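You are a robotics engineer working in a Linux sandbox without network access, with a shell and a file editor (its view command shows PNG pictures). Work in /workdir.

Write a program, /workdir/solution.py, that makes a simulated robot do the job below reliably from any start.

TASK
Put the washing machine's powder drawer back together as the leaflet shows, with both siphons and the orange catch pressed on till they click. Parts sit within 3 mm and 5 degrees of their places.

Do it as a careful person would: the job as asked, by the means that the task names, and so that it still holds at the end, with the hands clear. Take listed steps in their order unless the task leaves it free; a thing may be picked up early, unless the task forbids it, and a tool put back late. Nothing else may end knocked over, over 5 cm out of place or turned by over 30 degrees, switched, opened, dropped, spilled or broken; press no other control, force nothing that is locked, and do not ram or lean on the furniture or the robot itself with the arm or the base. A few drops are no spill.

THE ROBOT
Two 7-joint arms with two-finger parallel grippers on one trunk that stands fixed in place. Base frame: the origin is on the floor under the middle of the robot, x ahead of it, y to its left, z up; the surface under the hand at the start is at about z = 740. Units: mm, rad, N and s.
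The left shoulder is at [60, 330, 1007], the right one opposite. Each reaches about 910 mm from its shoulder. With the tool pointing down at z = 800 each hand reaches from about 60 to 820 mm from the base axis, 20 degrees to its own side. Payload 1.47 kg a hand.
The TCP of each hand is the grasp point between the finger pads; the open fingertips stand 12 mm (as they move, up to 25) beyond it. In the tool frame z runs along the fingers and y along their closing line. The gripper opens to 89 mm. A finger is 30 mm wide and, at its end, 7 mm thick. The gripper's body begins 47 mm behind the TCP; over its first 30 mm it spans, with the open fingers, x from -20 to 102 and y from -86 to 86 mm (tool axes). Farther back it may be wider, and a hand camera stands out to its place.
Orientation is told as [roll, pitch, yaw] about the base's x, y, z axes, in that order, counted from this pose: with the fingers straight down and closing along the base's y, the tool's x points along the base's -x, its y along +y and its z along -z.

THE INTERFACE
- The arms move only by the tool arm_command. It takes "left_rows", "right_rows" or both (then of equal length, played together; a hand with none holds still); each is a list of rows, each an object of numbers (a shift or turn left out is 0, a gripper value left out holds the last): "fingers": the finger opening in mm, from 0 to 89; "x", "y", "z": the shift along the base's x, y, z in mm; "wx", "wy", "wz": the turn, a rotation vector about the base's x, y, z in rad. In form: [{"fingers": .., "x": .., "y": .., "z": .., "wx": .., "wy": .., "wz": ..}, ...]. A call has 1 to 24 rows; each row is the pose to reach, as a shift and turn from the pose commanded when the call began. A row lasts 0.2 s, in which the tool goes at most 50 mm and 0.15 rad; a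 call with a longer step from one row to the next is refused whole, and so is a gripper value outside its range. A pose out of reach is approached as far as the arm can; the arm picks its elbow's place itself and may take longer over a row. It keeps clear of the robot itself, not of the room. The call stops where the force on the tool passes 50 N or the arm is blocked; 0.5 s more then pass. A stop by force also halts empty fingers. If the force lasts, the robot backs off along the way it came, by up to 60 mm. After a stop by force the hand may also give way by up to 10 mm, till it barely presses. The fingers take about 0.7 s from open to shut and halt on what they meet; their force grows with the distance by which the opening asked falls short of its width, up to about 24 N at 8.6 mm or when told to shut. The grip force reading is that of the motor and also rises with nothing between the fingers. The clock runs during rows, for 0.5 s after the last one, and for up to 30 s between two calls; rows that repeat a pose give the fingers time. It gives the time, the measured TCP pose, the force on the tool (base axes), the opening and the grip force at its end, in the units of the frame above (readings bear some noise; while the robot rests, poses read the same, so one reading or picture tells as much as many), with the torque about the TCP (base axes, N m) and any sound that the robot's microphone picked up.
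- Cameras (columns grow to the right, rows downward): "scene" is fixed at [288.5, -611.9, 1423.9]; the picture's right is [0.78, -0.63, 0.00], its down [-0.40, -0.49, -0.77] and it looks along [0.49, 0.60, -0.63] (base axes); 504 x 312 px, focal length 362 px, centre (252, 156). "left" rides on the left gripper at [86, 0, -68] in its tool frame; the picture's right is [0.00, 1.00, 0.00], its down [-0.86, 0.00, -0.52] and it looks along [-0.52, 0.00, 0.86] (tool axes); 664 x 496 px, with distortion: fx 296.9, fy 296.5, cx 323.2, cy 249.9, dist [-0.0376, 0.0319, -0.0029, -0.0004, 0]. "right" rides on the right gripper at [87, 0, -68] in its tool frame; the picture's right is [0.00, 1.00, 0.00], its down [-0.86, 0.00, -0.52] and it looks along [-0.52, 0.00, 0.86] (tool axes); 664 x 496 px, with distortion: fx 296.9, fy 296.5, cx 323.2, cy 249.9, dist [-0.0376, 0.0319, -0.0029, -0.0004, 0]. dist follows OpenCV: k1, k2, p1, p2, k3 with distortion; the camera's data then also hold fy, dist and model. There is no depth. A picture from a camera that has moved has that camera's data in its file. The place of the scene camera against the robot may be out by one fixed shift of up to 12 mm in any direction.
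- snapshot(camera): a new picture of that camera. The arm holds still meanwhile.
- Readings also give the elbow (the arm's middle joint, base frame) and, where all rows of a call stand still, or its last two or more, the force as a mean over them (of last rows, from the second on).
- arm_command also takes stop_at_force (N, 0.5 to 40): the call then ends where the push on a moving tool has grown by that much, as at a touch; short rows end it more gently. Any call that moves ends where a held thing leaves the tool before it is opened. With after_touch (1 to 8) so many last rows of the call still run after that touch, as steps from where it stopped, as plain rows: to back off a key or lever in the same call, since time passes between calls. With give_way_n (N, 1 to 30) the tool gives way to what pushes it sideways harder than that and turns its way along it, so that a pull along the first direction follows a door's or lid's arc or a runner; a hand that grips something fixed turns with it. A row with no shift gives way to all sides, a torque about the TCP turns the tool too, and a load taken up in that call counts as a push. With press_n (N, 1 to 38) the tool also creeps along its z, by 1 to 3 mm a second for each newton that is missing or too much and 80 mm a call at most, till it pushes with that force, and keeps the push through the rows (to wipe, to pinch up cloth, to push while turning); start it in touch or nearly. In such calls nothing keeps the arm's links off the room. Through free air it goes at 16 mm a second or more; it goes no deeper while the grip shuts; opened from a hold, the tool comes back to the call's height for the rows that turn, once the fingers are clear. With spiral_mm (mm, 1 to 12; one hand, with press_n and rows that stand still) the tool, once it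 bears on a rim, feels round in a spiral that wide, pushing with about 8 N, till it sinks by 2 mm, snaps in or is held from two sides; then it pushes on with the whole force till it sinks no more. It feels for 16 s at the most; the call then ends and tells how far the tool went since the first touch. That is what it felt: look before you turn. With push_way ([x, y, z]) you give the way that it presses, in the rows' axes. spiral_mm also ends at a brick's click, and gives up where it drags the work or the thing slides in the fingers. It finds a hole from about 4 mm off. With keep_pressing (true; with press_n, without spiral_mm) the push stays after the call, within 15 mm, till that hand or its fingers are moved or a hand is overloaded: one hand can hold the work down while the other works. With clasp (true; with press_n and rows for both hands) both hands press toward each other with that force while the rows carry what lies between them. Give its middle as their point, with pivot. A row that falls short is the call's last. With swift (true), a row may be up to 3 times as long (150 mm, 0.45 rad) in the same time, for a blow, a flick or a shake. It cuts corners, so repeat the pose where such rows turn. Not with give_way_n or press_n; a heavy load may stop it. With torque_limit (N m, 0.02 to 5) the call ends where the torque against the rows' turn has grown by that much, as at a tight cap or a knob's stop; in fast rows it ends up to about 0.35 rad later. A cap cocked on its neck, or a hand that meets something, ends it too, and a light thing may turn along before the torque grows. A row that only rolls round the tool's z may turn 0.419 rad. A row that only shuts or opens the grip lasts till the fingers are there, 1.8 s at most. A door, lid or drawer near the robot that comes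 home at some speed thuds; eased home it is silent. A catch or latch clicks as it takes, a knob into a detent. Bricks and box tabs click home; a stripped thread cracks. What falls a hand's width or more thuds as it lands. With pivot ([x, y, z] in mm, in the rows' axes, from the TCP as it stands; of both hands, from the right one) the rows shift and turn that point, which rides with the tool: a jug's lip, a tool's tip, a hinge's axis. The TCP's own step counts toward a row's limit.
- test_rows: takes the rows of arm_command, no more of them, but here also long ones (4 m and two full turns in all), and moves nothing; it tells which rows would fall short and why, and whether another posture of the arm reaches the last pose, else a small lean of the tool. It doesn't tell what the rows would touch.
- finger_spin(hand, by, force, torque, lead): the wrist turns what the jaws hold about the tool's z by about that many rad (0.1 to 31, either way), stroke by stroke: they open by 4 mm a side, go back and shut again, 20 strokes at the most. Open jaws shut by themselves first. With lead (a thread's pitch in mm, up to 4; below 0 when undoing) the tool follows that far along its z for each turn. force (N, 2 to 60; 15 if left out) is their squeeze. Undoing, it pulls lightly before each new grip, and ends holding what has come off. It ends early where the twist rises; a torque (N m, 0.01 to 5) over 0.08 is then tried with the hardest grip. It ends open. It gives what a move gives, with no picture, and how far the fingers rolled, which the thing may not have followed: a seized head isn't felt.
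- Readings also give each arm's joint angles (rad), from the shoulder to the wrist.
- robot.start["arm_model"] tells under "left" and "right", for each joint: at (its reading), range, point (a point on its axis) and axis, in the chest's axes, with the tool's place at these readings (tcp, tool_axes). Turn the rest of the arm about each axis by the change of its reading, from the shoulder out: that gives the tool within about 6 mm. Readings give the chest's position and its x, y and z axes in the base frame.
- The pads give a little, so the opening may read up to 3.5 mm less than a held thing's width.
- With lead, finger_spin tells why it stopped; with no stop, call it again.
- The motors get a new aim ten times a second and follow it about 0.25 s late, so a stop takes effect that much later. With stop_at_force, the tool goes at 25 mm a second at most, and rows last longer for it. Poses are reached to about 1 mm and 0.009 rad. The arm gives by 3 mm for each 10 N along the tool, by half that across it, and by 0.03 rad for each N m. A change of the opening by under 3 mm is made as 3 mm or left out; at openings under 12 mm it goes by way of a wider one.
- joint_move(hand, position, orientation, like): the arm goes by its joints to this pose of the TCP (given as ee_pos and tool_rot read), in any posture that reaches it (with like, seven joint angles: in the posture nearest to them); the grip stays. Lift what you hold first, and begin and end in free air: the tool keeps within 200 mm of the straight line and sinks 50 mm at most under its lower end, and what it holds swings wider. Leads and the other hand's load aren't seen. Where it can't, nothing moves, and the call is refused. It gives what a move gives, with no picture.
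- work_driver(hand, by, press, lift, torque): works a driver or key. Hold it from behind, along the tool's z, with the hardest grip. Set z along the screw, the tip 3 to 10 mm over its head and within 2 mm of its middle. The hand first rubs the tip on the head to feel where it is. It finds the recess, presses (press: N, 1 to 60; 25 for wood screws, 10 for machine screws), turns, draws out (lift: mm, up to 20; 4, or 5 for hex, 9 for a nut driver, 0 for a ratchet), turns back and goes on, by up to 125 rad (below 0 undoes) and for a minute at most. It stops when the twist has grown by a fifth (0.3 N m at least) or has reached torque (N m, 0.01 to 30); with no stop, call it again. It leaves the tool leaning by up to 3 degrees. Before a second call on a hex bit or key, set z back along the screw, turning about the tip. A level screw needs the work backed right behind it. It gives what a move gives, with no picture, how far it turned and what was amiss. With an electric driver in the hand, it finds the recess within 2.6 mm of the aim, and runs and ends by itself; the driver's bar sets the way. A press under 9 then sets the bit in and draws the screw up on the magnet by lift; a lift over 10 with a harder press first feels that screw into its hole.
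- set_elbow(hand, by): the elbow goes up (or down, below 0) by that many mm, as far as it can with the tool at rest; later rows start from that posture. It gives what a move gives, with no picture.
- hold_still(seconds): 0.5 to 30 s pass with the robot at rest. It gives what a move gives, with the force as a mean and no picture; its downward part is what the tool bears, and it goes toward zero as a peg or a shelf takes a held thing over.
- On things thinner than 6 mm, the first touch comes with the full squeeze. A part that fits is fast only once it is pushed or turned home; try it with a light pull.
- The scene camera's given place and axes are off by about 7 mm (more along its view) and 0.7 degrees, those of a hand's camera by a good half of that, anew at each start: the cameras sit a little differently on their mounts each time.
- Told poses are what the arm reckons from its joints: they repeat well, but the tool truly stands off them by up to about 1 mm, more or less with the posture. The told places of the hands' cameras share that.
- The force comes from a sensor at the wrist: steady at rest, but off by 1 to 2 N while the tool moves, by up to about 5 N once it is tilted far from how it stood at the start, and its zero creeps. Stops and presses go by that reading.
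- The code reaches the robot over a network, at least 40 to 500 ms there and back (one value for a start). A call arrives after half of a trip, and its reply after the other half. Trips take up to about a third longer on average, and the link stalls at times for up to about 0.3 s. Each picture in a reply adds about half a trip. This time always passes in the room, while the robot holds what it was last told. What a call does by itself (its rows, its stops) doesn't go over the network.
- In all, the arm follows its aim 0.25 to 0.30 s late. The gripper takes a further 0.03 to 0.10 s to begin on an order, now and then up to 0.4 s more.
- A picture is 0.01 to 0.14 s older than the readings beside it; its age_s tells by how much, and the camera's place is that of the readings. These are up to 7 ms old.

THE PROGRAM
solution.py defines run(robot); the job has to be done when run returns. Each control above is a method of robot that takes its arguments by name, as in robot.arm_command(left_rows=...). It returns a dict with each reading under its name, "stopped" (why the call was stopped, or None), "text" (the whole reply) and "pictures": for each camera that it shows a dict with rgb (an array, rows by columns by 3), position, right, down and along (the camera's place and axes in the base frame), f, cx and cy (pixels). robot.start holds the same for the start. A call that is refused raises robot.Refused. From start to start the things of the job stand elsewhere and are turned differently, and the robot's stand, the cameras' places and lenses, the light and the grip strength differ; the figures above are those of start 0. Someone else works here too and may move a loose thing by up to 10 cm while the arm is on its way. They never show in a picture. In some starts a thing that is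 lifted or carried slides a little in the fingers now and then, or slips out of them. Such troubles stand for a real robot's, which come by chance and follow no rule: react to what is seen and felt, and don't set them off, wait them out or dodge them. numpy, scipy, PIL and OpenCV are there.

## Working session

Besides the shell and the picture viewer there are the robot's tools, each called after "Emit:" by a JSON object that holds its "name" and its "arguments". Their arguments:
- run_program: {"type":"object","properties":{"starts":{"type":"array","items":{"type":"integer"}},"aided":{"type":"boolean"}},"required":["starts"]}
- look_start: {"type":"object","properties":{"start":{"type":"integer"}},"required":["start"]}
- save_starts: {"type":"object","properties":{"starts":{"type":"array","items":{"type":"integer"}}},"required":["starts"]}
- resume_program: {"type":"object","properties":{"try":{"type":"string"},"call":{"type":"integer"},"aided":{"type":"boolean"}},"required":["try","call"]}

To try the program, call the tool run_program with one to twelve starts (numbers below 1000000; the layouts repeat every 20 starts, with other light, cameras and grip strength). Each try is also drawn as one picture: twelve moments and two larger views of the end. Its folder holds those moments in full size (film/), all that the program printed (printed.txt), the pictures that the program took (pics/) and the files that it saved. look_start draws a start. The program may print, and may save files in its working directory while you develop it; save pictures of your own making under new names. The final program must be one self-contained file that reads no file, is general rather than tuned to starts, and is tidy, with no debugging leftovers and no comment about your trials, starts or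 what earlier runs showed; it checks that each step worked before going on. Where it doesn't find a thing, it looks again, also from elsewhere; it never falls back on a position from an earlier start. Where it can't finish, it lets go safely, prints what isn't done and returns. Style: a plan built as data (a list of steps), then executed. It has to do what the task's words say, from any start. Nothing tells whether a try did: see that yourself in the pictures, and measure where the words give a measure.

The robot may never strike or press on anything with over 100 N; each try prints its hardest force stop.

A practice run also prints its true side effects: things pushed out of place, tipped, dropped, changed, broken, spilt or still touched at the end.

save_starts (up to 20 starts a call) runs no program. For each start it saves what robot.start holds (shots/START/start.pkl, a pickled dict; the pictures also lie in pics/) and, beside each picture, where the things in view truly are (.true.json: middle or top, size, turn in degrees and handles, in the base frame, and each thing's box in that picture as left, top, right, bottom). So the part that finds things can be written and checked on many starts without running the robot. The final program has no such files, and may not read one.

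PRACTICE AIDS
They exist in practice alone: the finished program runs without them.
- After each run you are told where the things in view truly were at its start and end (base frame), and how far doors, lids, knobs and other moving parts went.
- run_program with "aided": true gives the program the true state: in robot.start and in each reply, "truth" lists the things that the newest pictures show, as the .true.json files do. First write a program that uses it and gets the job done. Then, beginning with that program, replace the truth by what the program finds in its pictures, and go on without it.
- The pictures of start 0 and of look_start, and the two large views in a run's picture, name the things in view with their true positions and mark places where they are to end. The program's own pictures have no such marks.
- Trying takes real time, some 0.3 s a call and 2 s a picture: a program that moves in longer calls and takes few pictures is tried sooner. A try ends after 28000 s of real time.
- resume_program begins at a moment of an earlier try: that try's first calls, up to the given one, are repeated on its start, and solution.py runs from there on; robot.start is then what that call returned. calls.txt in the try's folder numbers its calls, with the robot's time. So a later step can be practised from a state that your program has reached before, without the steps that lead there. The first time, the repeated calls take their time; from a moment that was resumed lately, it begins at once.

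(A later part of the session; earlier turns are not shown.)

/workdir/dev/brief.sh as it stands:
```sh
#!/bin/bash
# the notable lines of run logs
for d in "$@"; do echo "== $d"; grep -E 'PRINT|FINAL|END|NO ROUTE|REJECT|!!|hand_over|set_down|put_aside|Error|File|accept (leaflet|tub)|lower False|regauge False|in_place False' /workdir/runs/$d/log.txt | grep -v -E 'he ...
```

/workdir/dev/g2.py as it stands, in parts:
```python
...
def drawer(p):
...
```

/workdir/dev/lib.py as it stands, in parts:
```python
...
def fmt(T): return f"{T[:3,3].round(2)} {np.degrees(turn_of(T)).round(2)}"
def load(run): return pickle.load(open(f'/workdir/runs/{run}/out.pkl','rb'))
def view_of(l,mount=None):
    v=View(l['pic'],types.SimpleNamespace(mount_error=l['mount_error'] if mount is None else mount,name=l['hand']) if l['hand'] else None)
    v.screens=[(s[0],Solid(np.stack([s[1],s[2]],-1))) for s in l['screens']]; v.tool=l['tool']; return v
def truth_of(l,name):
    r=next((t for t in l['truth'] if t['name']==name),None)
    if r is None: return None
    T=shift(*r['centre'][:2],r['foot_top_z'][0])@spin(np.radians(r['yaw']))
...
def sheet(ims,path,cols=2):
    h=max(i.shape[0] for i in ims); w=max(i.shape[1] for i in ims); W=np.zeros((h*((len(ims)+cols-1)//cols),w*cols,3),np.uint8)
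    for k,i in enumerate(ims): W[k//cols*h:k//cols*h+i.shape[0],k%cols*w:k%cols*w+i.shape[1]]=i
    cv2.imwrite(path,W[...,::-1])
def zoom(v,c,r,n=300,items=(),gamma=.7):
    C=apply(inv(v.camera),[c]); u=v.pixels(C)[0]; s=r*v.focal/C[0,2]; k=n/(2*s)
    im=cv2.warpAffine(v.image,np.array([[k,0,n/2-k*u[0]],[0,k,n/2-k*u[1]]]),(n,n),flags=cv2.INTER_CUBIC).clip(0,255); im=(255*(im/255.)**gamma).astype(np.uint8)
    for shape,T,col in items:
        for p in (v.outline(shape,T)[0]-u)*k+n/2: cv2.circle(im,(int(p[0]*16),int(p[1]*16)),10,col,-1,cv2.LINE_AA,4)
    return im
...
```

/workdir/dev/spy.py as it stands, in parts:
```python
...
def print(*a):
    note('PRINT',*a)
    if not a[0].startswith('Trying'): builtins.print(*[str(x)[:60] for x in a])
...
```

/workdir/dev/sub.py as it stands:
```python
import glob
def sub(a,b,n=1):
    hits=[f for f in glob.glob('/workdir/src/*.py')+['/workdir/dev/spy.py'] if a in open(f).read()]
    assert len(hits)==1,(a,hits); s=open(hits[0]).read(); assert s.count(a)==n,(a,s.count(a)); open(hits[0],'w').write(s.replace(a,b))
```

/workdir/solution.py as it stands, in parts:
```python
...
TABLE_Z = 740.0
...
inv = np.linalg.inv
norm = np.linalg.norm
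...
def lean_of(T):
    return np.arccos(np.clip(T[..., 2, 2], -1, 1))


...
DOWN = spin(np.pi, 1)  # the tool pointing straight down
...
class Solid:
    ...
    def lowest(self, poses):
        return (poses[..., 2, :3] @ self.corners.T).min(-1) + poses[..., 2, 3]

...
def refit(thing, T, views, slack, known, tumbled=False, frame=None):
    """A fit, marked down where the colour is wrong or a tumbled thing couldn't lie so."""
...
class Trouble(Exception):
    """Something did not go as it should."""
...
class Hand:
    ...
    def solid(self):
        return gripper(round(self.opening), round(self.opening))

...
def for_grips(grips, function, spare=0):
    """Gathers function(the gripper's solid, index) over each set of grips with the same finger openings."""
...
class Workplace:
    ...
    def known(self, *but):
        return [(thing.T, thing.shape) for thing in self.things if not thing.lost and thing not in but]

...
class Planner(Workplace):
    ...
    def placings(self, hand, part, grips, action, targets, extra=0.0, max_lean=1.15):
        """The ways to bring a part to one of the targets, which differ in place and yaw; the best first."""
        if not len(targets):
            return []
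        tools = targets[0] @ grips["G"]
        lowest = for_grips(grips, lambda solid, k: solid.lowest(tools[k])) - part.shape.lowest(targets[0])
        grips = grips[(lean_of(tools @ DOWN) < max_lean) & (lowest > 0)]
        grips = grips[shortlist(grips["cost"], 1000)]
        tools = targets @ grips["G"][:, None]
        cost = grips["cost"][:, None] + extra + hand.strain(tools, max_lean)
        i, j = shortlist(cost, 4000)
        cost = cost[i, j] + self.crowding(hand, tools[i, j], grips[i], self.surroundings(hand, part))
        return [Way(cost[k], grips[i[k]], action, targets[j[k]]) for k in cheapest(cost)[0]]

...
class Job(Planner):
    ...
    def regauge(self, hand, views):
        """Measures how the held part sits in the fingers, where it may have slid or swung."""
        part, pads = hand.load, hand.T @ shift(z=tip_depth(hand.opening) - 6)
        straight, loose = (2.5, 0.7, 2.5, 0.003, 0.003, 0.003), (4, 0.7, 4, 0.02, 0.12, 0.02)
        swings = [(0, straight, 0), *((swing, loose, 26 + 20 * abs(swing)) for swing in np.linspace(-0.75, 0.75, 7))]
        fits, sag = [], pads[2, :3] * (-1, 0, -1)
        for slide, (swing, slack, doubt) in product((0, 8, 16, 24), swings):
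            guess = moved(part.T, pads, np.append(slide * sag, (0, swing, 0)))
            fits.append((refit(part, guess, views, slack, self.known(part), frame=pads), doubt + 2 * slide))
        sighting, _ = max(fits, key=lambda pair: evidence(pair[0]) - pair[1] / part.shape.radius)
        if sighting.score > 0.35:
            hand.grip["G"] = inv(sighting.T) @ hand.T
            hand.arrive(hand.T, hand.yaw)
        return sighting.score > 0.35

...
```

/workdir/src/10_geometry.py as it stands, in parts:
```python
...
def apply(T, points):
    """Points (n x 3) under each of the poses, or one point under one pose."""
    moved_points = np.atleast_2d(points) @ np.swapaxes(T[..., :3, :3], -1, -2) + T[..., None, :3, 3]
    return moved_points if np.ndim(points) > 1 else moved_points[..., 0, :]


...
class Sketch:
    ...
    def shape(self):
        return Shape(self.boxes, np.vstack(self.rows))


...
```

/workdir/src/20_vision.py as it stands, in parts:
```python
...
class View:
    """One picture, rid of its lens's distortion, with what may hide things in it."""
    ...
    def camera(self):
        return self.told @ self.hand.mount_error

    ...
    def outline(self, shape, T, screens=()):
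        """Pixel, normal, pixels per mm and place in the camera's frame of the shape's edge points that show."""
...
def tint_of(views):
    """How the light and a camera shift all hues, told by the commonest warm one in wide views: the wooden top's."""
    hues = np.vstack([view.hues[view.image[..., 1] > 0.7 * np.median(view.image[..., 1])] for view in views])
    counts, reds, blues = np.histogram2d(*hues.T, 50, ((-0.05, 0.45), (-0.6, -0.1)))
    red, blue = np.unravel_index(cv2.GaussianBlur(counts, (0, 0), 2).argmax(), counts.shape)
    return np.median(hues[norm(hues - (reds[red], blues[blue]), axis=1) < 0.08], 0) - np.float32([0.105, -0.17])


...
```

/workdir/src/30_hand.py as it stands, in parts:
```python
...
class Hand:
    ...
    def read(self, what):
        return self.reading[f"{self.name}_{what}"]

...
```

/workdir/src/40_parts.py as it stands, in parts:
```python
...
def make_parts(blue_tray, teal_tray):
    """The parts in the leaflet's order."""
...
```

Emit:
{"name": "run_program", "arguments": {"starts": [312,313,314]}}

```text
start 312: the program ran to its end; ended at 946 s after 370 calls; force stops 0; side effects: none; picture: runs/036_start312/film.png
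truly, at the start (base frame, mm): powder drawer middle [517.0, 27.0, 769.0], turned 142.0 degrees; liquid gate middle [660.0, 390.0, 775.0], turned -90.0 degrees; lane divider middle [660.0, 320.0, 775.0], turned -90.0 degrees; dosing insert middle [540.0, -245.0, 776.0], turned -90.0 degrees; softener lid middle [645.0, -255.0, 756.0], turned -90.0 degrees; drawer front middle [595.0, -355.0, 780.0], turned -90.0 degrees; softener siphon middle [660.0, 250.0, 763.0], turned -90.0 degrees; bleach siphon middle [560.0, 380.0, 763.0], turned -90.0 degrees; release catch middle [523.0, 323.0, 751.0], turned 9.0 degrees; blue parts tray middle [615.0, 320.0, 749.0], turned -90.0 degrees; teal parts tray middle [595.0, -290.0, 746.0], turned -90.0 degrees
truly, at the end (base frame, mm): powder drawer middle [506.0, 28.0, 769.0], turned -91.0 degrees; liquid gate middle [475.0, 62.0, 775.0], turned -91.0 degrees; lane divider middle [537.0, 36.0, 775.0], turned -91.0 degrees; dosing insert middle [474.0, -61.0, 776.0], turned -90.0 degrees; softener lid middle [537.0, -35.0, 795.0], turned -91.0 degrees; drawer front middle [505.0, -104.0, 778.0], turned -91.0 degrees; softener siphon middle [537.0, -9.0, 767.0], turned -102.0 degrees; bleach siphon middle [539.0, 91.0, 767.0], turned -111.0 degrees; release catch middle [508.0, 144.0, 797.0], turned -91.0 degrees; teal parts tray middle [595.0, -290.0, 746.0], turned -90.0 degrees; yellow t-shirt middle [883.0, -406.0, 776.0], its own corners (two of the hem, then the upper outer ends) [[804.0, -410.0, 745.0], [876.0, -402.0, 745.0], [932.0, -504.0, 745.0], [828.0, -329.0, 745.0]], the middle of its top edge [967.0, -429.0, 749.0], 21% lying open; small washing tub middle [880.0, -415.0, 785.0], turned -90.0 degrees
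The drawer is back together.

start 313: the program ran to its end; ended at 795 s after 363 calls; force stops 0; side effects: none; picture: runs/036_start313/film.png
truly, at the start (base frame, mm): powder drawer middle [618.0, -173.0, 769.0], turned -69.0 degrees; liquid gate middle [700.0, 277.0, 775.0], turned -81.0 degrees; lane divider middle [710.0, 207.0, 775.0], turned -81.0 degrees; dosing insert middle [594.0, -419.0, 776.0], turned -91.0 degrees; softener lid middle [699.0, -431.0, 756.0], turned -91.0 degrees; drawer front middle [647.0, -530.0, 780.0], turned -91.0 degrees; softener siphon middle [721.0, 138.0, 763.0], turned -81.0 degrees; bleach siphon middle [603.0, 252.0, 763.0], turned -81.0 degrees; release catch middle [578.0, 172.0, 751.0], turned -133.0 degrees
truly, at the end (base frame, mm): powder drawer middle [562.0, -124.0, 769.0], turned -91.0 degrees; liquid gate middle [531.0, -90.0, 775.0], turned -91.0 degrees; lane divider middle [593.0, -116.0, 775.0], turned -91.0 degrees; dosing insert middle [529.0, -213.0, 776.0], turned -91.0 degrees; softener lid middle [593.0, -188.0, 795.0], turned 89.0 degrees; drawer front middle [561.0, -255.0, 778.0], turned -91.0 degrees; softener siphon middle [593.0, -160.0, 767.0], turned -62.0 degrees; bleach siphon middle [595.0, -60.0, 767.0], turned -95.0 degrees; release catch middle [564.0, -8.0, 797.0], turned -91.0 degrees; teal parts tray middle [649.0, -465.0, 746.0], turned -91.0 degrees; blue parts tray middle [666.0, 201.0, 749.0], turned -81.0 degrees; yellow t-shirt middle [933.0, -555.0, 776.0], its own corners (two of the hem, then the upper outer ends) [[854.0, -560.0, 745.0], [926.0, -552.0, 745.0], [983.0, -654.0, 745.0], [878.0, -479.0, 745.0]], the middle of its top edge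 [1018.0, -578.0, 749.0], 21% lying open; small washing tub middle [930.0, -565.0, 785.0], turned -90.0 degrees
The drawer is back together.

start 314: the program ran to its end; ended at 822 s after 358 calls; force stops 0; side effects: none; picture: runs/036_start314/film.png
truly, at the start (base frame, mm): powder drawer middle [628.0, 30.0, 769.0], turned -33.0 degrees; liquid gate middle [711.0, 395.0, 775.0], turned -95.0 degrees; lane divider middle [705.0, 325.0, 775.0], turned -95.0 degrees; dosing insert middle [596.0, -219.0, 776.0], turned -103.0 degrees; softener lid middle [696.0, -253.0, 756.0], turned -103.0 degrees; drawer front middle [624.0, -339.0, 780.0], turned -103.0 degrees; softener siphon middle [698.0, 255.0, 763.0], turned -95.0 degrees; bleach siphon middle [611.0, 394.0, 763.0], turned -95.0 degrees; release catch middle [611.0, 345.0, 751.0], turned 61.0 degrees; blue parts tray middle [660.0, 329.0, 749.0], turned -95.0 degrees; teal parts tray middle [639.0, -276.0, 746.0], turned -103.0 degrees
truly, at the end (base frame, mm): powder drawer middle [536.0, 38.0, 769.0], turned -90.0 degrees; liquid gate middle [504.0, 72.0, 775.0], turned -90.0 degrees; lane divider middle [568.0, 47.0, 775.0], turned -90.0 degrees; dosing insert middle [505.0, -52.0, 776.0], turned -90.0 degrees; softener lid middle [568.0, -25.0, 795.0], turned -90.0 degrees; drawer front middle [537.0, -94.0, 778.0], turned -90.0 degrees; softener siphon middle [568.0, 2.0, 767.0], turned -107.0 degrees; teal parts tray middle [639.0, -275.0, 746.0], turned -103.0 degrees; yellow t-shirt middle [933.0, -406.0, 776.0], its own corners (two of the hem, then the upper outer ends) [[854.0, -410.0, 745.0], [926.0, -402.0, 745.0], [982.0, -504.0, 745.0], [878.0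, -329.0, 745.0]], the middle of its top edge [1017.0, -429.0, 749.0], 21% lying open; small washing tub middle [930.0, -415.0, 785.0], turned -90.0 degrees
The drawer is back together.
```

```bash
cd /workdir && N=10 dev/brief.sh 036_start312 036_start313 036_start314; sed -n 1,2000p runs/035_start313/calls.txt | awk '{printf "%s", substr($4,1,1)} NR%100==0{print " " NR}'
```

```text
== 036_start312
accept leaflet 0.78/330 [829  27 872] lean 27 yaw -88
accept tub 0.57/664 [ 875 -410  785] lean 0 yaw 90
REJECT softener siphon 0.58/349 [ 0  0 19] lean 0 yaw 0
put_aside(left) #310 [0.1 0.2 0.3]
PRINT The drawer is back together.
END t 945.6 cpu 114.556888302 pics 104
...
== 036_start313
accept leaflet 0.70/316 [ 898 -182  872] lean 27 yaw -89
accept tub 0.57/531 [ 926 -558  785] lean 0 yaw 90
!! unfold right [ 0.4  0.4 -1.   1.6  0.3  1.3 -0.7] [-0.4  0.2 -0.   1.6  0.   1.3 -0.4]
PRINT The drawer is back together.
END t 794.9 cpu 98.789996997 pics 96
...
== 036_start314
accept leaflet 0.83/327 [897  16 872] lean 27 yaw -89
accept tub 0.65/593 [ 930 -419  785] lean 0 yaw -90
PRINT The drawer is back together.
END t 822.0 cpu 102.217809013 pics 97
...
aajasasasajasasasaaasaaaaaaasaasaasaasasaaasasaasaasasaasasaasaasasaasaasasasaaaaaatassasaaaaaaaataj 100
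asaasaasasasaaaaaasasaasasaasaasasaaaaaaasasaasasaasasaasaasasasaasasasaasasasaasasaastasaaaataaasas 200
aataasasaataasastasaaaataatatassasaaaaaaataasasaasasasaaaaaasasaasasaasaasaaasaaaaaasasaasasaasasasa 300
aaaaaaaaasasaasasaaaataatasasaasasaasaasaaasaaaataasaastasaaaataataasasaasasasasaasaaaataasaastasaaa 400
ataatatassasaaaaaaaatasaasaaaaasaaasaasasasaaaaaatassasaaaaaaaatasaasaaaaasaaasasasasaaaaaatassasaaa 500
aaaataasasasaasasaaaaaatassasaaaaataasasaasasasaaaaaatassasaaaaatajasasaaaaasasaaasasasaaaaaatassasa 600
aaaaaataasasasaasasaa
```

```bash
cd /workdir && grep -n -B32 -A12 "put_aside" runs/036_start312/log.txt | sed 's/  */ /g' | cut -c1-170 | tail -34; python3 - <<'E'
import glob,cv2,numpy as np
fs=sorted(glob.glob('/workdir/runs/035_start313/pics/*_[lr]*.png'))[2:]
calls=[int(l.split()[0]) for l in open('/workdir/runs/035_start313/calls.txt') if 'snapshot' in l]
print(len(fs),len(calls))
sel=[(c,f) for c,f in zip(calls,fs) if 236<c<412]
ims=[]
for c,f in sel:
    im=cv2.resize(cv2.imread(f)[0:400,100:564],None,fx=.5,fy=.5,interpolation=cv2.INTER_AREA); cv2.putText(im,f"{c}{f.split('_')[-1][0]}",(3,16),0,.55,(0,0,255),2); ims.append(im)
while len(ims)%8: ims.append(ims[0]*0)
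cv2.imwrite('/tmp/a.png',np.vstack([np.hstack(ims[k:k+8]) for k in range(0,len(ims),8)]))
E
```

```text
116- accept softener lid 0.71/765 [ 645 -256 756] lean 0 yaw 90
117- take(right, softener lid, grip(w29/45 tip[ 0. 0. 15.] z[ 0. 0. -1.] c28)) #267 [-0.1 0.5 0.3]
118- lift(right, softener lid) #271 [-0.4 0.7 0.6]
119- insert(right, softener lid, <insert 34 grip(w29/45 tip[ 0. 0. 15.] z[ 0. 0. -1.] c28) at [536. -34. 782.]>) #273 [-0.4 0.7 0.6]
120- drawer by left 0.55/1481 [-1.2 -0.4 -0.1] [ 0.1 -0.1 0. ]
121- drawer by right 0.62/859 [ 1.1 0.5 -0.2] [ 0. -0. -0.1]
122- regauge True ['0.58/650'] 0.59/650 [-0.4 0.2 1.3] [-0.1 -0.1 0. ]
123- drawer by right 0.61/806 [ 0. -0. 0.1] [ 0. 0.1 -0. ]
124- lower True [-0.8 0.1 0.6] [ 0.2 -0. -179.9]
125- examine(softener lid) #286
126- accept softener lid 0.62/775 [536 -33 796] lean 0 yaw -91
127- in_place True [-0.8 -0.3 1.4] [-0. -0. -0.2]
128-install(release catch) #293
129- examine(release catch) #293
130- accept release catch 0.80/225 [523 324 751] lean 0 yaw 9
131- take(left, release catch, grip(w24/40 tip[9. 0. 4.] z[ 0. 0. -1.] c29)) #298 [ 0.2 0.1 -0.2]
132- lift(left, release catch) #302 [ 0.1 0.3 -0. ]
133- insert(left, release catch, <insert 39 grip(w24/40 tip[9. 0. 4.] z[ 0. 0. -1.] c29) at [505. 145. 790.]>) #304 [ 0.1 0.3 -0.1]
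134- drawer by right 0.69/1436 [-1.2 -1. -1.1] [-0.3 -0.2 0.1]
135- drawer by left 0.72/868 [-0. -0.1 0.9] [-0. 0.2 0. ]
136- regauge True ['0.64/80'] 0.86/79 [ 9.7 0.4 -6.8] [-0.2 -3.9 0.1]
137: put_aside(left) #310 [0.1 0.2 0.3]
138- examine(release catch) #315
139- accept release catch 0.76/412 [506 147 798] lean 0 yaw -91
140- in_place True [-0. 0.1 1. ] [-0. -0. -0.7]
141- press(release catch) #322
142- !! 325 heard: snap
143- examine(release catch) #326
144- accept release catch 0.86/229 [507 146 797] lean 0 yaw -91
145- in_place True [-0.1 -0.2 -0.1] [-0. -0. -0.6]
146-install(drawer front) #330
147- examine(drawer front) #330
148- accept drawer front 0.84/609 [ 595 -355 779] lean 0 yaw -90
149- take(right, drawer front, grip(w12/28 tip[ 4. 0. 58.] z[ 0. -0. -1.] c19)) #335 [-0.1 0.2 -0.1]
168 168
```

View /tmp/a.png

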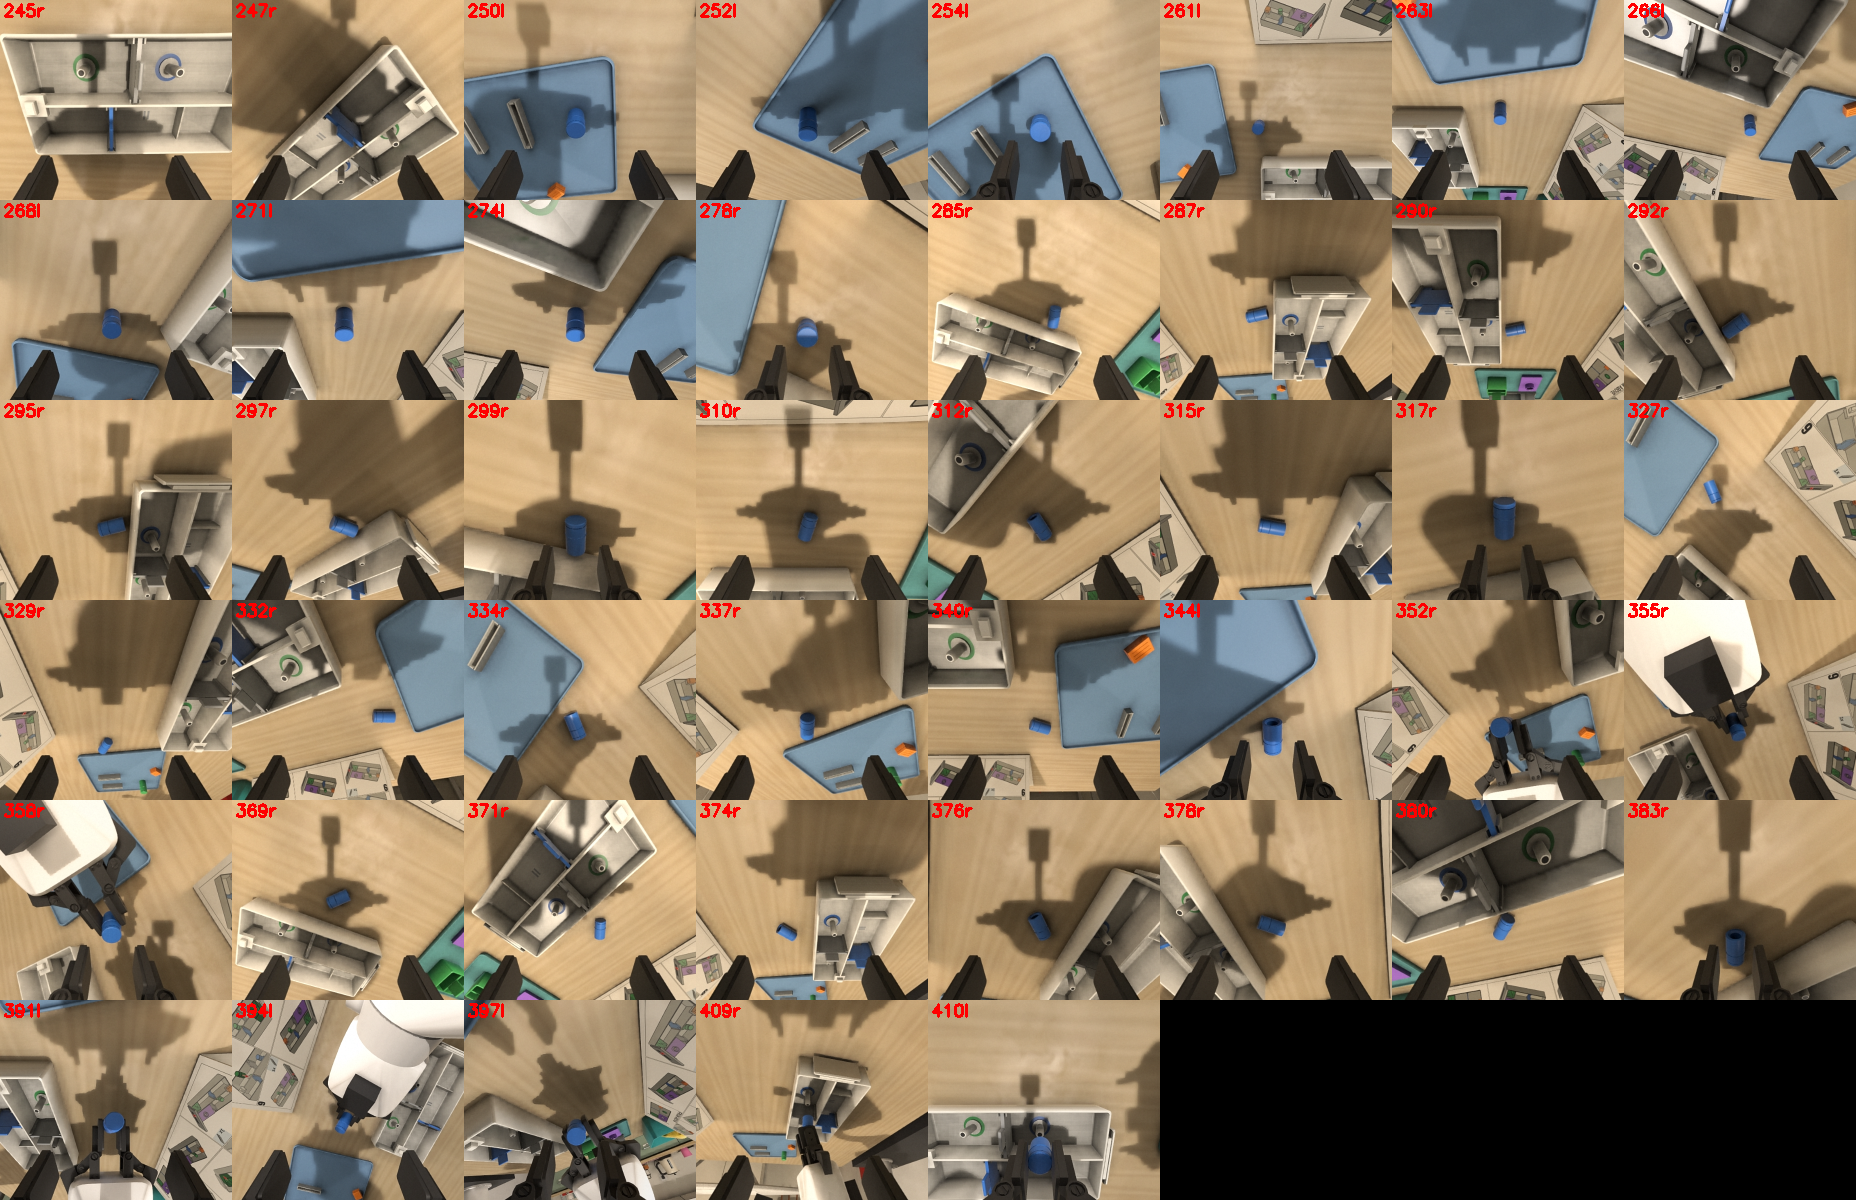

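```bash
cd /workdir/dev && python3 - <<'E'
import re
s=open('lib.py').read()
s=s.replace("types.SimpleNamespace(mount_error=l['mount_error'] if mount is None else mount,name=l['hand'])","types.SimpleNamespace(mount_error=l['mount_error'] if mount is None else mount,name=l['hand'],tint=l.get('tint'))")
s=s.replace("def load(run): return pickle.load(open(f'/workdir/runs/{run}/out.pkl','rb'))","""def load(run):
    L=pickle.load(open(f'/workdir/runs/{run}/out.pkl','rb'))
    for h in ('left','right'):
        t=tint_of([View(l['pic'],None) for l in L if l['hand']==h][:3])
        for l in L:
            if l['hand']==h: l['tint']=t
    return L""")
open('lib.py','w').write(s)
E
cat > t312.py <<'E'
from lib import *
L=load('036_start312'); ls=[l for l in L if 304<=l['call']<=310]
parts={p.name:p for p in make_parts(None,None)}; c=parts['release catch']
ims=[]; vs=[view_of(l) for l in ls]
T0=ls[0]['things']['release catch']
for l,v in zip(ls,vs):
    print(l['call'],l['hand'],l['tag'][-30:],len(v.outline(c.shape,T0)[0]),v.camera[:3,3].round(),apply(T0,c.shape.middle).round())
    ims.append(zoom(v,apply(T0,c.shape.middle),45,400,[(c.shape,T0,(255,0,0))]))
sheet(ims,'/tmp/a.png',len(ims))
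E
python3 t312.py; grep -h -A3 "insert(.*release catch" ../runs/03[0-6]_*/log.txt | grep regauge | awk '{print $3,$4,$5,$6,$7,$8}' | head -24 | paste - - 
```

```text
309 right all deliver insert gauge _look 24 [ 563. -151.  999.] [505. 145. 828.]
310 left all deliver insert gauge _look 58 [502.  50. 914.] [505. 145. 828.]
['0.72/164'] 0.73/164 [ 0.4 -0.9 0.8]	['0.90/83'] 0.91/82 [-0.1 0.4 0.6] [-0.
['0.78/97'] 0.85/110 [-0.7 -0.1 0.6] [	['0.81/131'] 0.84/131 [-0. 0.5 -0.2] [
['0.75/47'] 0.98/45 [-0.9 -0. -0.4] [	['0.70/192'] 0.71/197 [0.3 0.1 0.4] [-0.
['0.81/164'] 0.82/163 [-0.3 0.5 -0.7] [0.	['0.75/183'] 0.85/179 [0.5 0. 0.7] [
['0.64/80'] 0.86/79 [ 9.7 0.4 -6.8]	['0.84/91'] 0.88/91 [ 0.5 -0.2 -0.8]
['0.68/47'] 0.97/47 [-0.7 0. 0.6] [	
```

View /tmp/a.png

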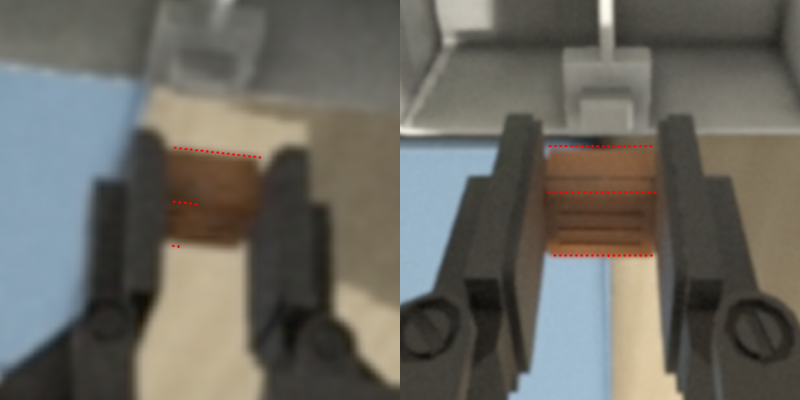

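```bash
cd /workdir/dev && python3 - <<'E'
from sub import sub
sub('''            fits.append((refit(part, guess, views, slack, self.known(part), frame=pads), doubt + 2 * slide))
''','''            sighting = refit(part, guess, views, slack, self.known(part), frame=pads)
            fits.append((sighting, doubt + 2 * norm((inv(pads) @ sighting.T @ inv(part.T) @ pads)[:3, 3])))
''')
sub('''        lowest = for_grips(grips, lambda solid, k: solid.lowest(tools[k])) - part.shape.lowest(targets[0])
        grips = grips[(lean_of(tools @ DOWN) < max_lean) & (lowest > 0)]
''','''        lowest = for_grips(grips, lambda solid, k: solid.lowest(tools[k]))
        grips = grips[(lean_of(tools @ DOWN) < max_lean) & (lowest > TABLE_Z)]
''')
E
cat > moved.py <<'E'


# ================================================================ DEV ONLY: surveys at awkward moments
FAKED=set()
def _fake(cls,name,key,chance):
    old=getattr(cls,name)
    def new(s,*a,**k):
        r=old(s,*a,**k); tag=key(s,*a)
        if not hasattr(S,'rng2'): S.rng2=np.random.default_rng(int(S.robot.start['pictures']['scene']['rgb'].sum())+1)
        if tag and tag not in FAKED:
            FAKED.add(tag)
            if S.rng2.random()<chance:
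                s.drawer.lost=True; raise Trouble(f'FAKE {tag}')
        return r
    setattr(cls,name,new)
_fake(Job,'gauge',lambda s,h:'gauge '+h.load.name,.3)
_fake(Job,'take',lambda s,h,t,*a:isinstance(t,Part) and not all(x.load for x in s.hands) and 'take '+t.name,.15)
_fake(Job,'examine',lambda s,p:'examine '+p.name,.15)
_fake(Job,'regauge',lambda s,h,v:'hand_over' in [f.name for f in traceback.extract_stack()] and 'hand over '+h.load.name,.8)
E
cd .. && ./build.sh dev/spy.py dev/moved.py && python3 -m py_compile solution.py; cat build.sh
```

```text
2069 solution.py
#!/bin/bash
cd /workdir; cat src/[1-7]*.py "$@" > solution.py; python3 -c "import ast;ast.parse(open('solution.py').read())"; wc -l solution.py
```

Emit:
{"name": "run_program", "arguments": {"starts": [328,332,334,321], "aided": true}}

```text
start 328: the program ran to its end; ended at 994 s after 455 calls; force stops 0; side effects: none; picture: runs/037_start328/film.png
truly, at the start (base frame, mm): powder drawer middle [736.0, -2.0, 769.0], turned 166.0 degrees; liquid gate middle [590.0, -390.0, 775.0], turned 90.0 degrees; lane divider middle [590.0, -320.0, 775.0], turned 90.0 degrees; dosing insert middle [706.0, 268.0, 776.0], turned 94.0 degrees; softener lid middle [600.0, 270.0, 756.0], turned 94.0 degrees; drawer front middle [643.0, 374.0, 780.0], turned 94.0 degrees; softener siphon middle [590.0, -250.0, 763.0], turned 90.0 degrees; bleach siphon middle [690.0, -380.0, 763.0], turned 90.0 degrees; release catch middle [727.0, -355.0, 751.0], turned 170.0 degrees; drawer leaflet middle [391.0, -11.0, 873.0], turned 92.0 degrees; blue parts tray middle [635.0, -320.0, 749.0], turned 90.0 degrees
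truly, at the end (base frame, mm): powder drawer middle [631.0, 2.0, 769.0], turned 90.0 degrees; liquid gate middle [662.0, -32.0, 775.0], turned 90.0 degrees; lane divider middle [600.0, -7.0, 775.0], turned 90.0 degrees; dosing insert middle [663.0, 92.0, 776.0], turned 90.0 degrees; softener lid middle [600.0, 64.0, 795.0], turned 90.0 degrees; drawer front middle [631.0, 134.0, 778.0], turned 90.0 degrees; softener siphon middle [599.0, 38.0, 767.0], turned 78.0 degrees; bleach siphon middle [600.0, -62.0, 767.0], turned 103.0 degrees; release catch middle [632.0, -114.0, 797.0], turned -90.0 degrees; blue parts tray middle [635.0, -321.0, 749.0], turned 90.0 degrees; teal parts tray middle [648.0, 309.0, 746.0], turned 94.0 degrees; yellow t-shirt middle [367.0, 406.0, 776.0], its own corners (two of the hem, then the upper outer ends) [[446.0, 410.0, 745.0], [374.0, 402.0, 745.0], [318.0, 504.0, 745.0], [422.0, 329.0, 745.0]], the middle of its top edge [283.0, 429.0, 749.0], 21% lying open; small washing tub middle [370.0, 415.0, 785.0], turned 90.0 degrees
The drawer is back together.

start 332: the program ran to its end; ended at 1108 s after 494 calls; force stops 0; side effects: none; picture: runs/037_start332/film.png
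truly, at the start (base frame, mm): powder drawer middle [517.0, 27.0, 769.0], turned 143.0 degrees; liquid gate middle [660.0, 390.0, 775.0], turned -90.0 degrees; lane divider middle [660.0, 320.0, 775.0], turned -90.0 degrees; dosing insert middle [540.0, -245.0, 776.0], turned -90.0 degrees; softener lid middle [645.0, -255.0, 756.0], turned -90.0 degrees; drawer front middle [595.0, -355.0, 780.0], turned -90.0 degrees; softener siphon middle [660.0, 250.0, 763.0], turned -90.0 degrees; bleach siphon middle [560.0, 380.0, 763.0], turned -90.0 degrees; release catch middle [523.0, 323.0, 751.0], turned 9.0 degrees; blue parts tray middle [615.0, 320.0, 749.0], turned -90.0 degrees; teal parts tray middle [595.0, -290.0, 746.0], turned -90.0 degrees
truly, at the end (base frame, mm): powder drawer middle [517.0, 14.0, 769.0], turned -89.0 degrees; liquid gate middle [485.0, 47.0, 775.0], turned -89.0 degrees; lane divider middle [549.0, 23.0, 775.0], turned -89.0 degrees; dosing insert middle [486.0, -76.0, 776.0], turned -89.0 degrees; softener lid middle [550.0, -48.0, 795.0], turned -89.0 degrees; drawer front middle [519.0, -118.0, 778.0], turned -90.0 degrees; softener siphon middle [549.0, -22.0, 767.0], turned -101.0 degrees; bleach siphon middle [548.0, 78.0, 767.0], turned -113.0 degrees; release catch middle [516.0, 130.0, 797.0], turned -88.0 degrees; teal parts tray middle [595.0, -290.0, 746.0], turned -90.0 degrees; blue parts tray middle [615.0, 321.0, 749.0], turned -90.0 degrees; yellow t-shirt middle [883.0, -405.0, 776.0], its own corners (two of the hem, then the upper outer ends) [[804.0, -410.0, 745.0], [876.0, -402.0, 745.0], [933.0, -504.0, 745.0], [828.0, -329.0, 745.0]], the middle of its top edge [967.0, -428.0, 749.0], 21% lying open; small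 washing tub middle [880.0, -415.0, 785.0], turned -90.0 degrees
The drawer is back together.

start 334: the program ran to its end; ended at 970 s after 398 calls; force stops 0; side effects: none; picture: runs/037_start334/film.png
truly, at the start (base frame, mm): powder drawer middle [628.0, 30.0, 769.0], turned -33.0 degrees; liquid gate middle [711.0, 395.0, 775.0], turned -95.0 degrees; lane divider middle [705.0, 325.0, 775.0], turned -95.0 degrees; dosing insert middle [596.0, -219.0, 776.0], turned -103.0 degrees; softener lid middle [696.0, -253.0, 756.0], turned -103.0 degrees; drawer front middle [624.0, -339.0, 780.0], turned -103.0 degrees; softener siphon middle [698.0, 256.0, 763.0], turned -95.0 degrees; bleach siphon middle [611.0, 394.0, 763.0], turned -95.0 degrees; release catch middle [611.0, 345.0, 751.0], turned 61.0 degrees; blue parts tray middle [660.0, 329.0, 749.0], turned -95.0 degrees; teal parts tray middle [639.0, -275.0, 746.0], turned -103.0 degrees
truly, at the end (base frame, mm): powder drawer middle [537.0, 36.0, 769.0], turned -89.0 degrees; liquid gate middle [506.0, 70.0, 775.0], turned -89.0 degrees; lane divider middle [568.0, 45.0, 775.0], turned -89.0 degrees; dosing insert middle [507.0, -53.0, 776.0], turned -89.0 degrees; softener lid middle [570.0, -26.0, 795.0], turned -89.0 degrees; drawer front middle [540.0, -96.0, 778.0], turned -89.0 degrees; softener siphon middle [570.0, 1.0, 767.0], turned -103.0 degrees; bleach siphon middle [568.0, 101.0, 767.0], turned -115.0 degrees; release catch middle [536.0, 152.0, 797.0], turned 91.0 degrees; teal parts tray middle [639.0, -275.0, 746.0], turned -103.0 degrees; blue parts tray middle [660.0, 329.0, 749.0], turned -95.0 degrees; yellow t-shirt middle [933.0, -405.0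, 776.0], its own corners (two of the hem, then the upper outer ends) [[854.0, -410.0, 745.0], [926.0, -402.0, 745.0], [983.0, -504.0, 745.0], [878.0, -329.0, 745.0]], the middle of its top edge [1017.0, -428.0, 749.0], 21% lying open; small washing tub middle [930.0, -415.0, 785.0], turned -90.0 degrees
The drawer is back together.

start 321: the program ran to its end; ended at 1204 s after 522 calls; force stops 0; side effects: none; picture: runs/037_start321/film.png
truly, at the start (base frame, mm): powder drawer middle [580.0, -81.0, 769.0], turned 17.0 degrees; liquid gate middle [654.0, 336.0, 775.0], turned -84.0 degrees; lane divider middle [662.0, 266.0, 775.0], turned -84.0 degrees; dosing insert middle [540.0, -345.0, 776.0], turned -90.0 degrees; softener lid middle [645.0, -355.0, 756.0], turned -90.0 degrees; drawer front middle [595.0, -455.0, 780.0], turned -90.0 degrees; softener siphon middle [669.0, 197.0, 763.0], turned -84.0 degrees; bleach siphon middle [556.0, 316.0, 763.0], turned -84.0 degrees; release catch middle [538.0, 244.0, 751.0], turned -155.0 degrees; teal parts tray middle [595.0, -390.0, 746.0], turned -90.0 degrees; blue parts tray middle [617.0, 262.0, 749.0], turned -84.0 degrees; drawer leaflet middle [859.0, -136.0, 873.0], turned -85.0 degrees
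truly, at the end (base frame, mm): powder drawer middle [509.0, -56.0, 769.0], turned -90.0 degrees; liquid gate middle [478.0, -22.0, 775.0], turned -90.0 degrees; lane divider middle [540.0, -48.0, 775.0], turned -90.0 degrees; dosing insert middle [477.0, -146.0, 776.0], turned -90.0 degrees; softener lid middle [540.0, -120.0, 795.0], turned -91.0 degrees; drawer front middle [507.0, -187.0, 778.0], turned -91.0 degrees; softener siphon middle [540.0, -92.0, 767.0], turned -122.0 degrees; bleach siphon middle [541.0, 8.0, 767.0], turned -103.0 degrees; release catch middle [510.0, 60.0, 797.0], turned 91.0 degrees; teal parts tray middle [595.0, -390.0, 746.0], turned -90.0 degrees; blue parts tray middle [617.0, 262.0, 749.0], turned -84.0 degrees; yellow t-shirt middle [883.0, -506.0, 776.0], its own corners (two of the hem, then the upper outer ends) [[804.0, -510.0, 745.0], [876.0, -502.0, 745.0], [932.0, -604.0, 745.0], [828.0, -429.0, 745.0]], the middle of its top edge [967.0, -529.0, 749.0], 21% lying open; small washing tub middle [880.0, -515.0, 785.0], turned -90.0 degrees
The drawer is back together.
```

```bash
cd /workdir && W=130 N=14 dev/brief.sh 037_start328 037_start332 037_start334 037_start321 | grep -v -E "accept (leaflet|tub)|unfold|END|^\.\.\."
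```

```text
== 037_start328
PRINT fit the lane divider: FAKE gauge lane divider
PRINT fit the softener siphon: the softener siphon has moved
PRINT fit the softener siphon: FAKE take softener siphon
PRINT fit the softener lid: FAKE examine softener lid
PRINT fit the release catch: FAKE examine release catch
PRINT The drawer is back together.
== 037_start332
PRINT fit the liquid gate: FAKE examine liquid gate
PRINT fit the softener siphon: FAKE gauge softener siphon
PRINT fit the bleach siphon: FAKE take bleach siphon
PRINT fit the softener lid: FAKE gauge softener lid
PRINT fit the release catch: FAKE examine release catch
== 037_start334
PRINT fit the softener lid: FAKE gauge softener lid
PRINT fit the release catch: FAKE gauge release catch
PRINT The drawer is back together.
FINAL ivider:[ 1 -1  0]t0 d gate:[0 1 0]t0 siphon:[0 1 0]t0 siphon:[0 0 0]t0 insert:[-1  0  0]t0 er lid:[0 0 1]t0  catch:[0 1 0]t0
== 037_start321
PRINT bring the drawer within reach: the powder drawer has moved
PRINT fit the lane divider: FAKE take lane divider
PRINT fit the liquid gate: FAKE gauge liquid gate
!! 201 stopped in row 6 (left hand): the held thing left the tool; the commanded pose is now the measured one
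PRINT fit the softener siphon: the softener siphon slipped out of the left hand
hand_over(right, softener siphon, <hand_over 178 grip(w21/37 tip[ 2. -1.  1.] z[ 0.97 -0.26 -0.  ] c57) at [660. -13. 825.] next g
PRINT fit the dosing insert: FAKE gauge dosing insert
```

```bash
cd /workdir && ./build.sh && cp solution.py keep/v4.py && ./build.sh dev/spy.py
```

```text
1964 solution.py
2050 solution.py
```

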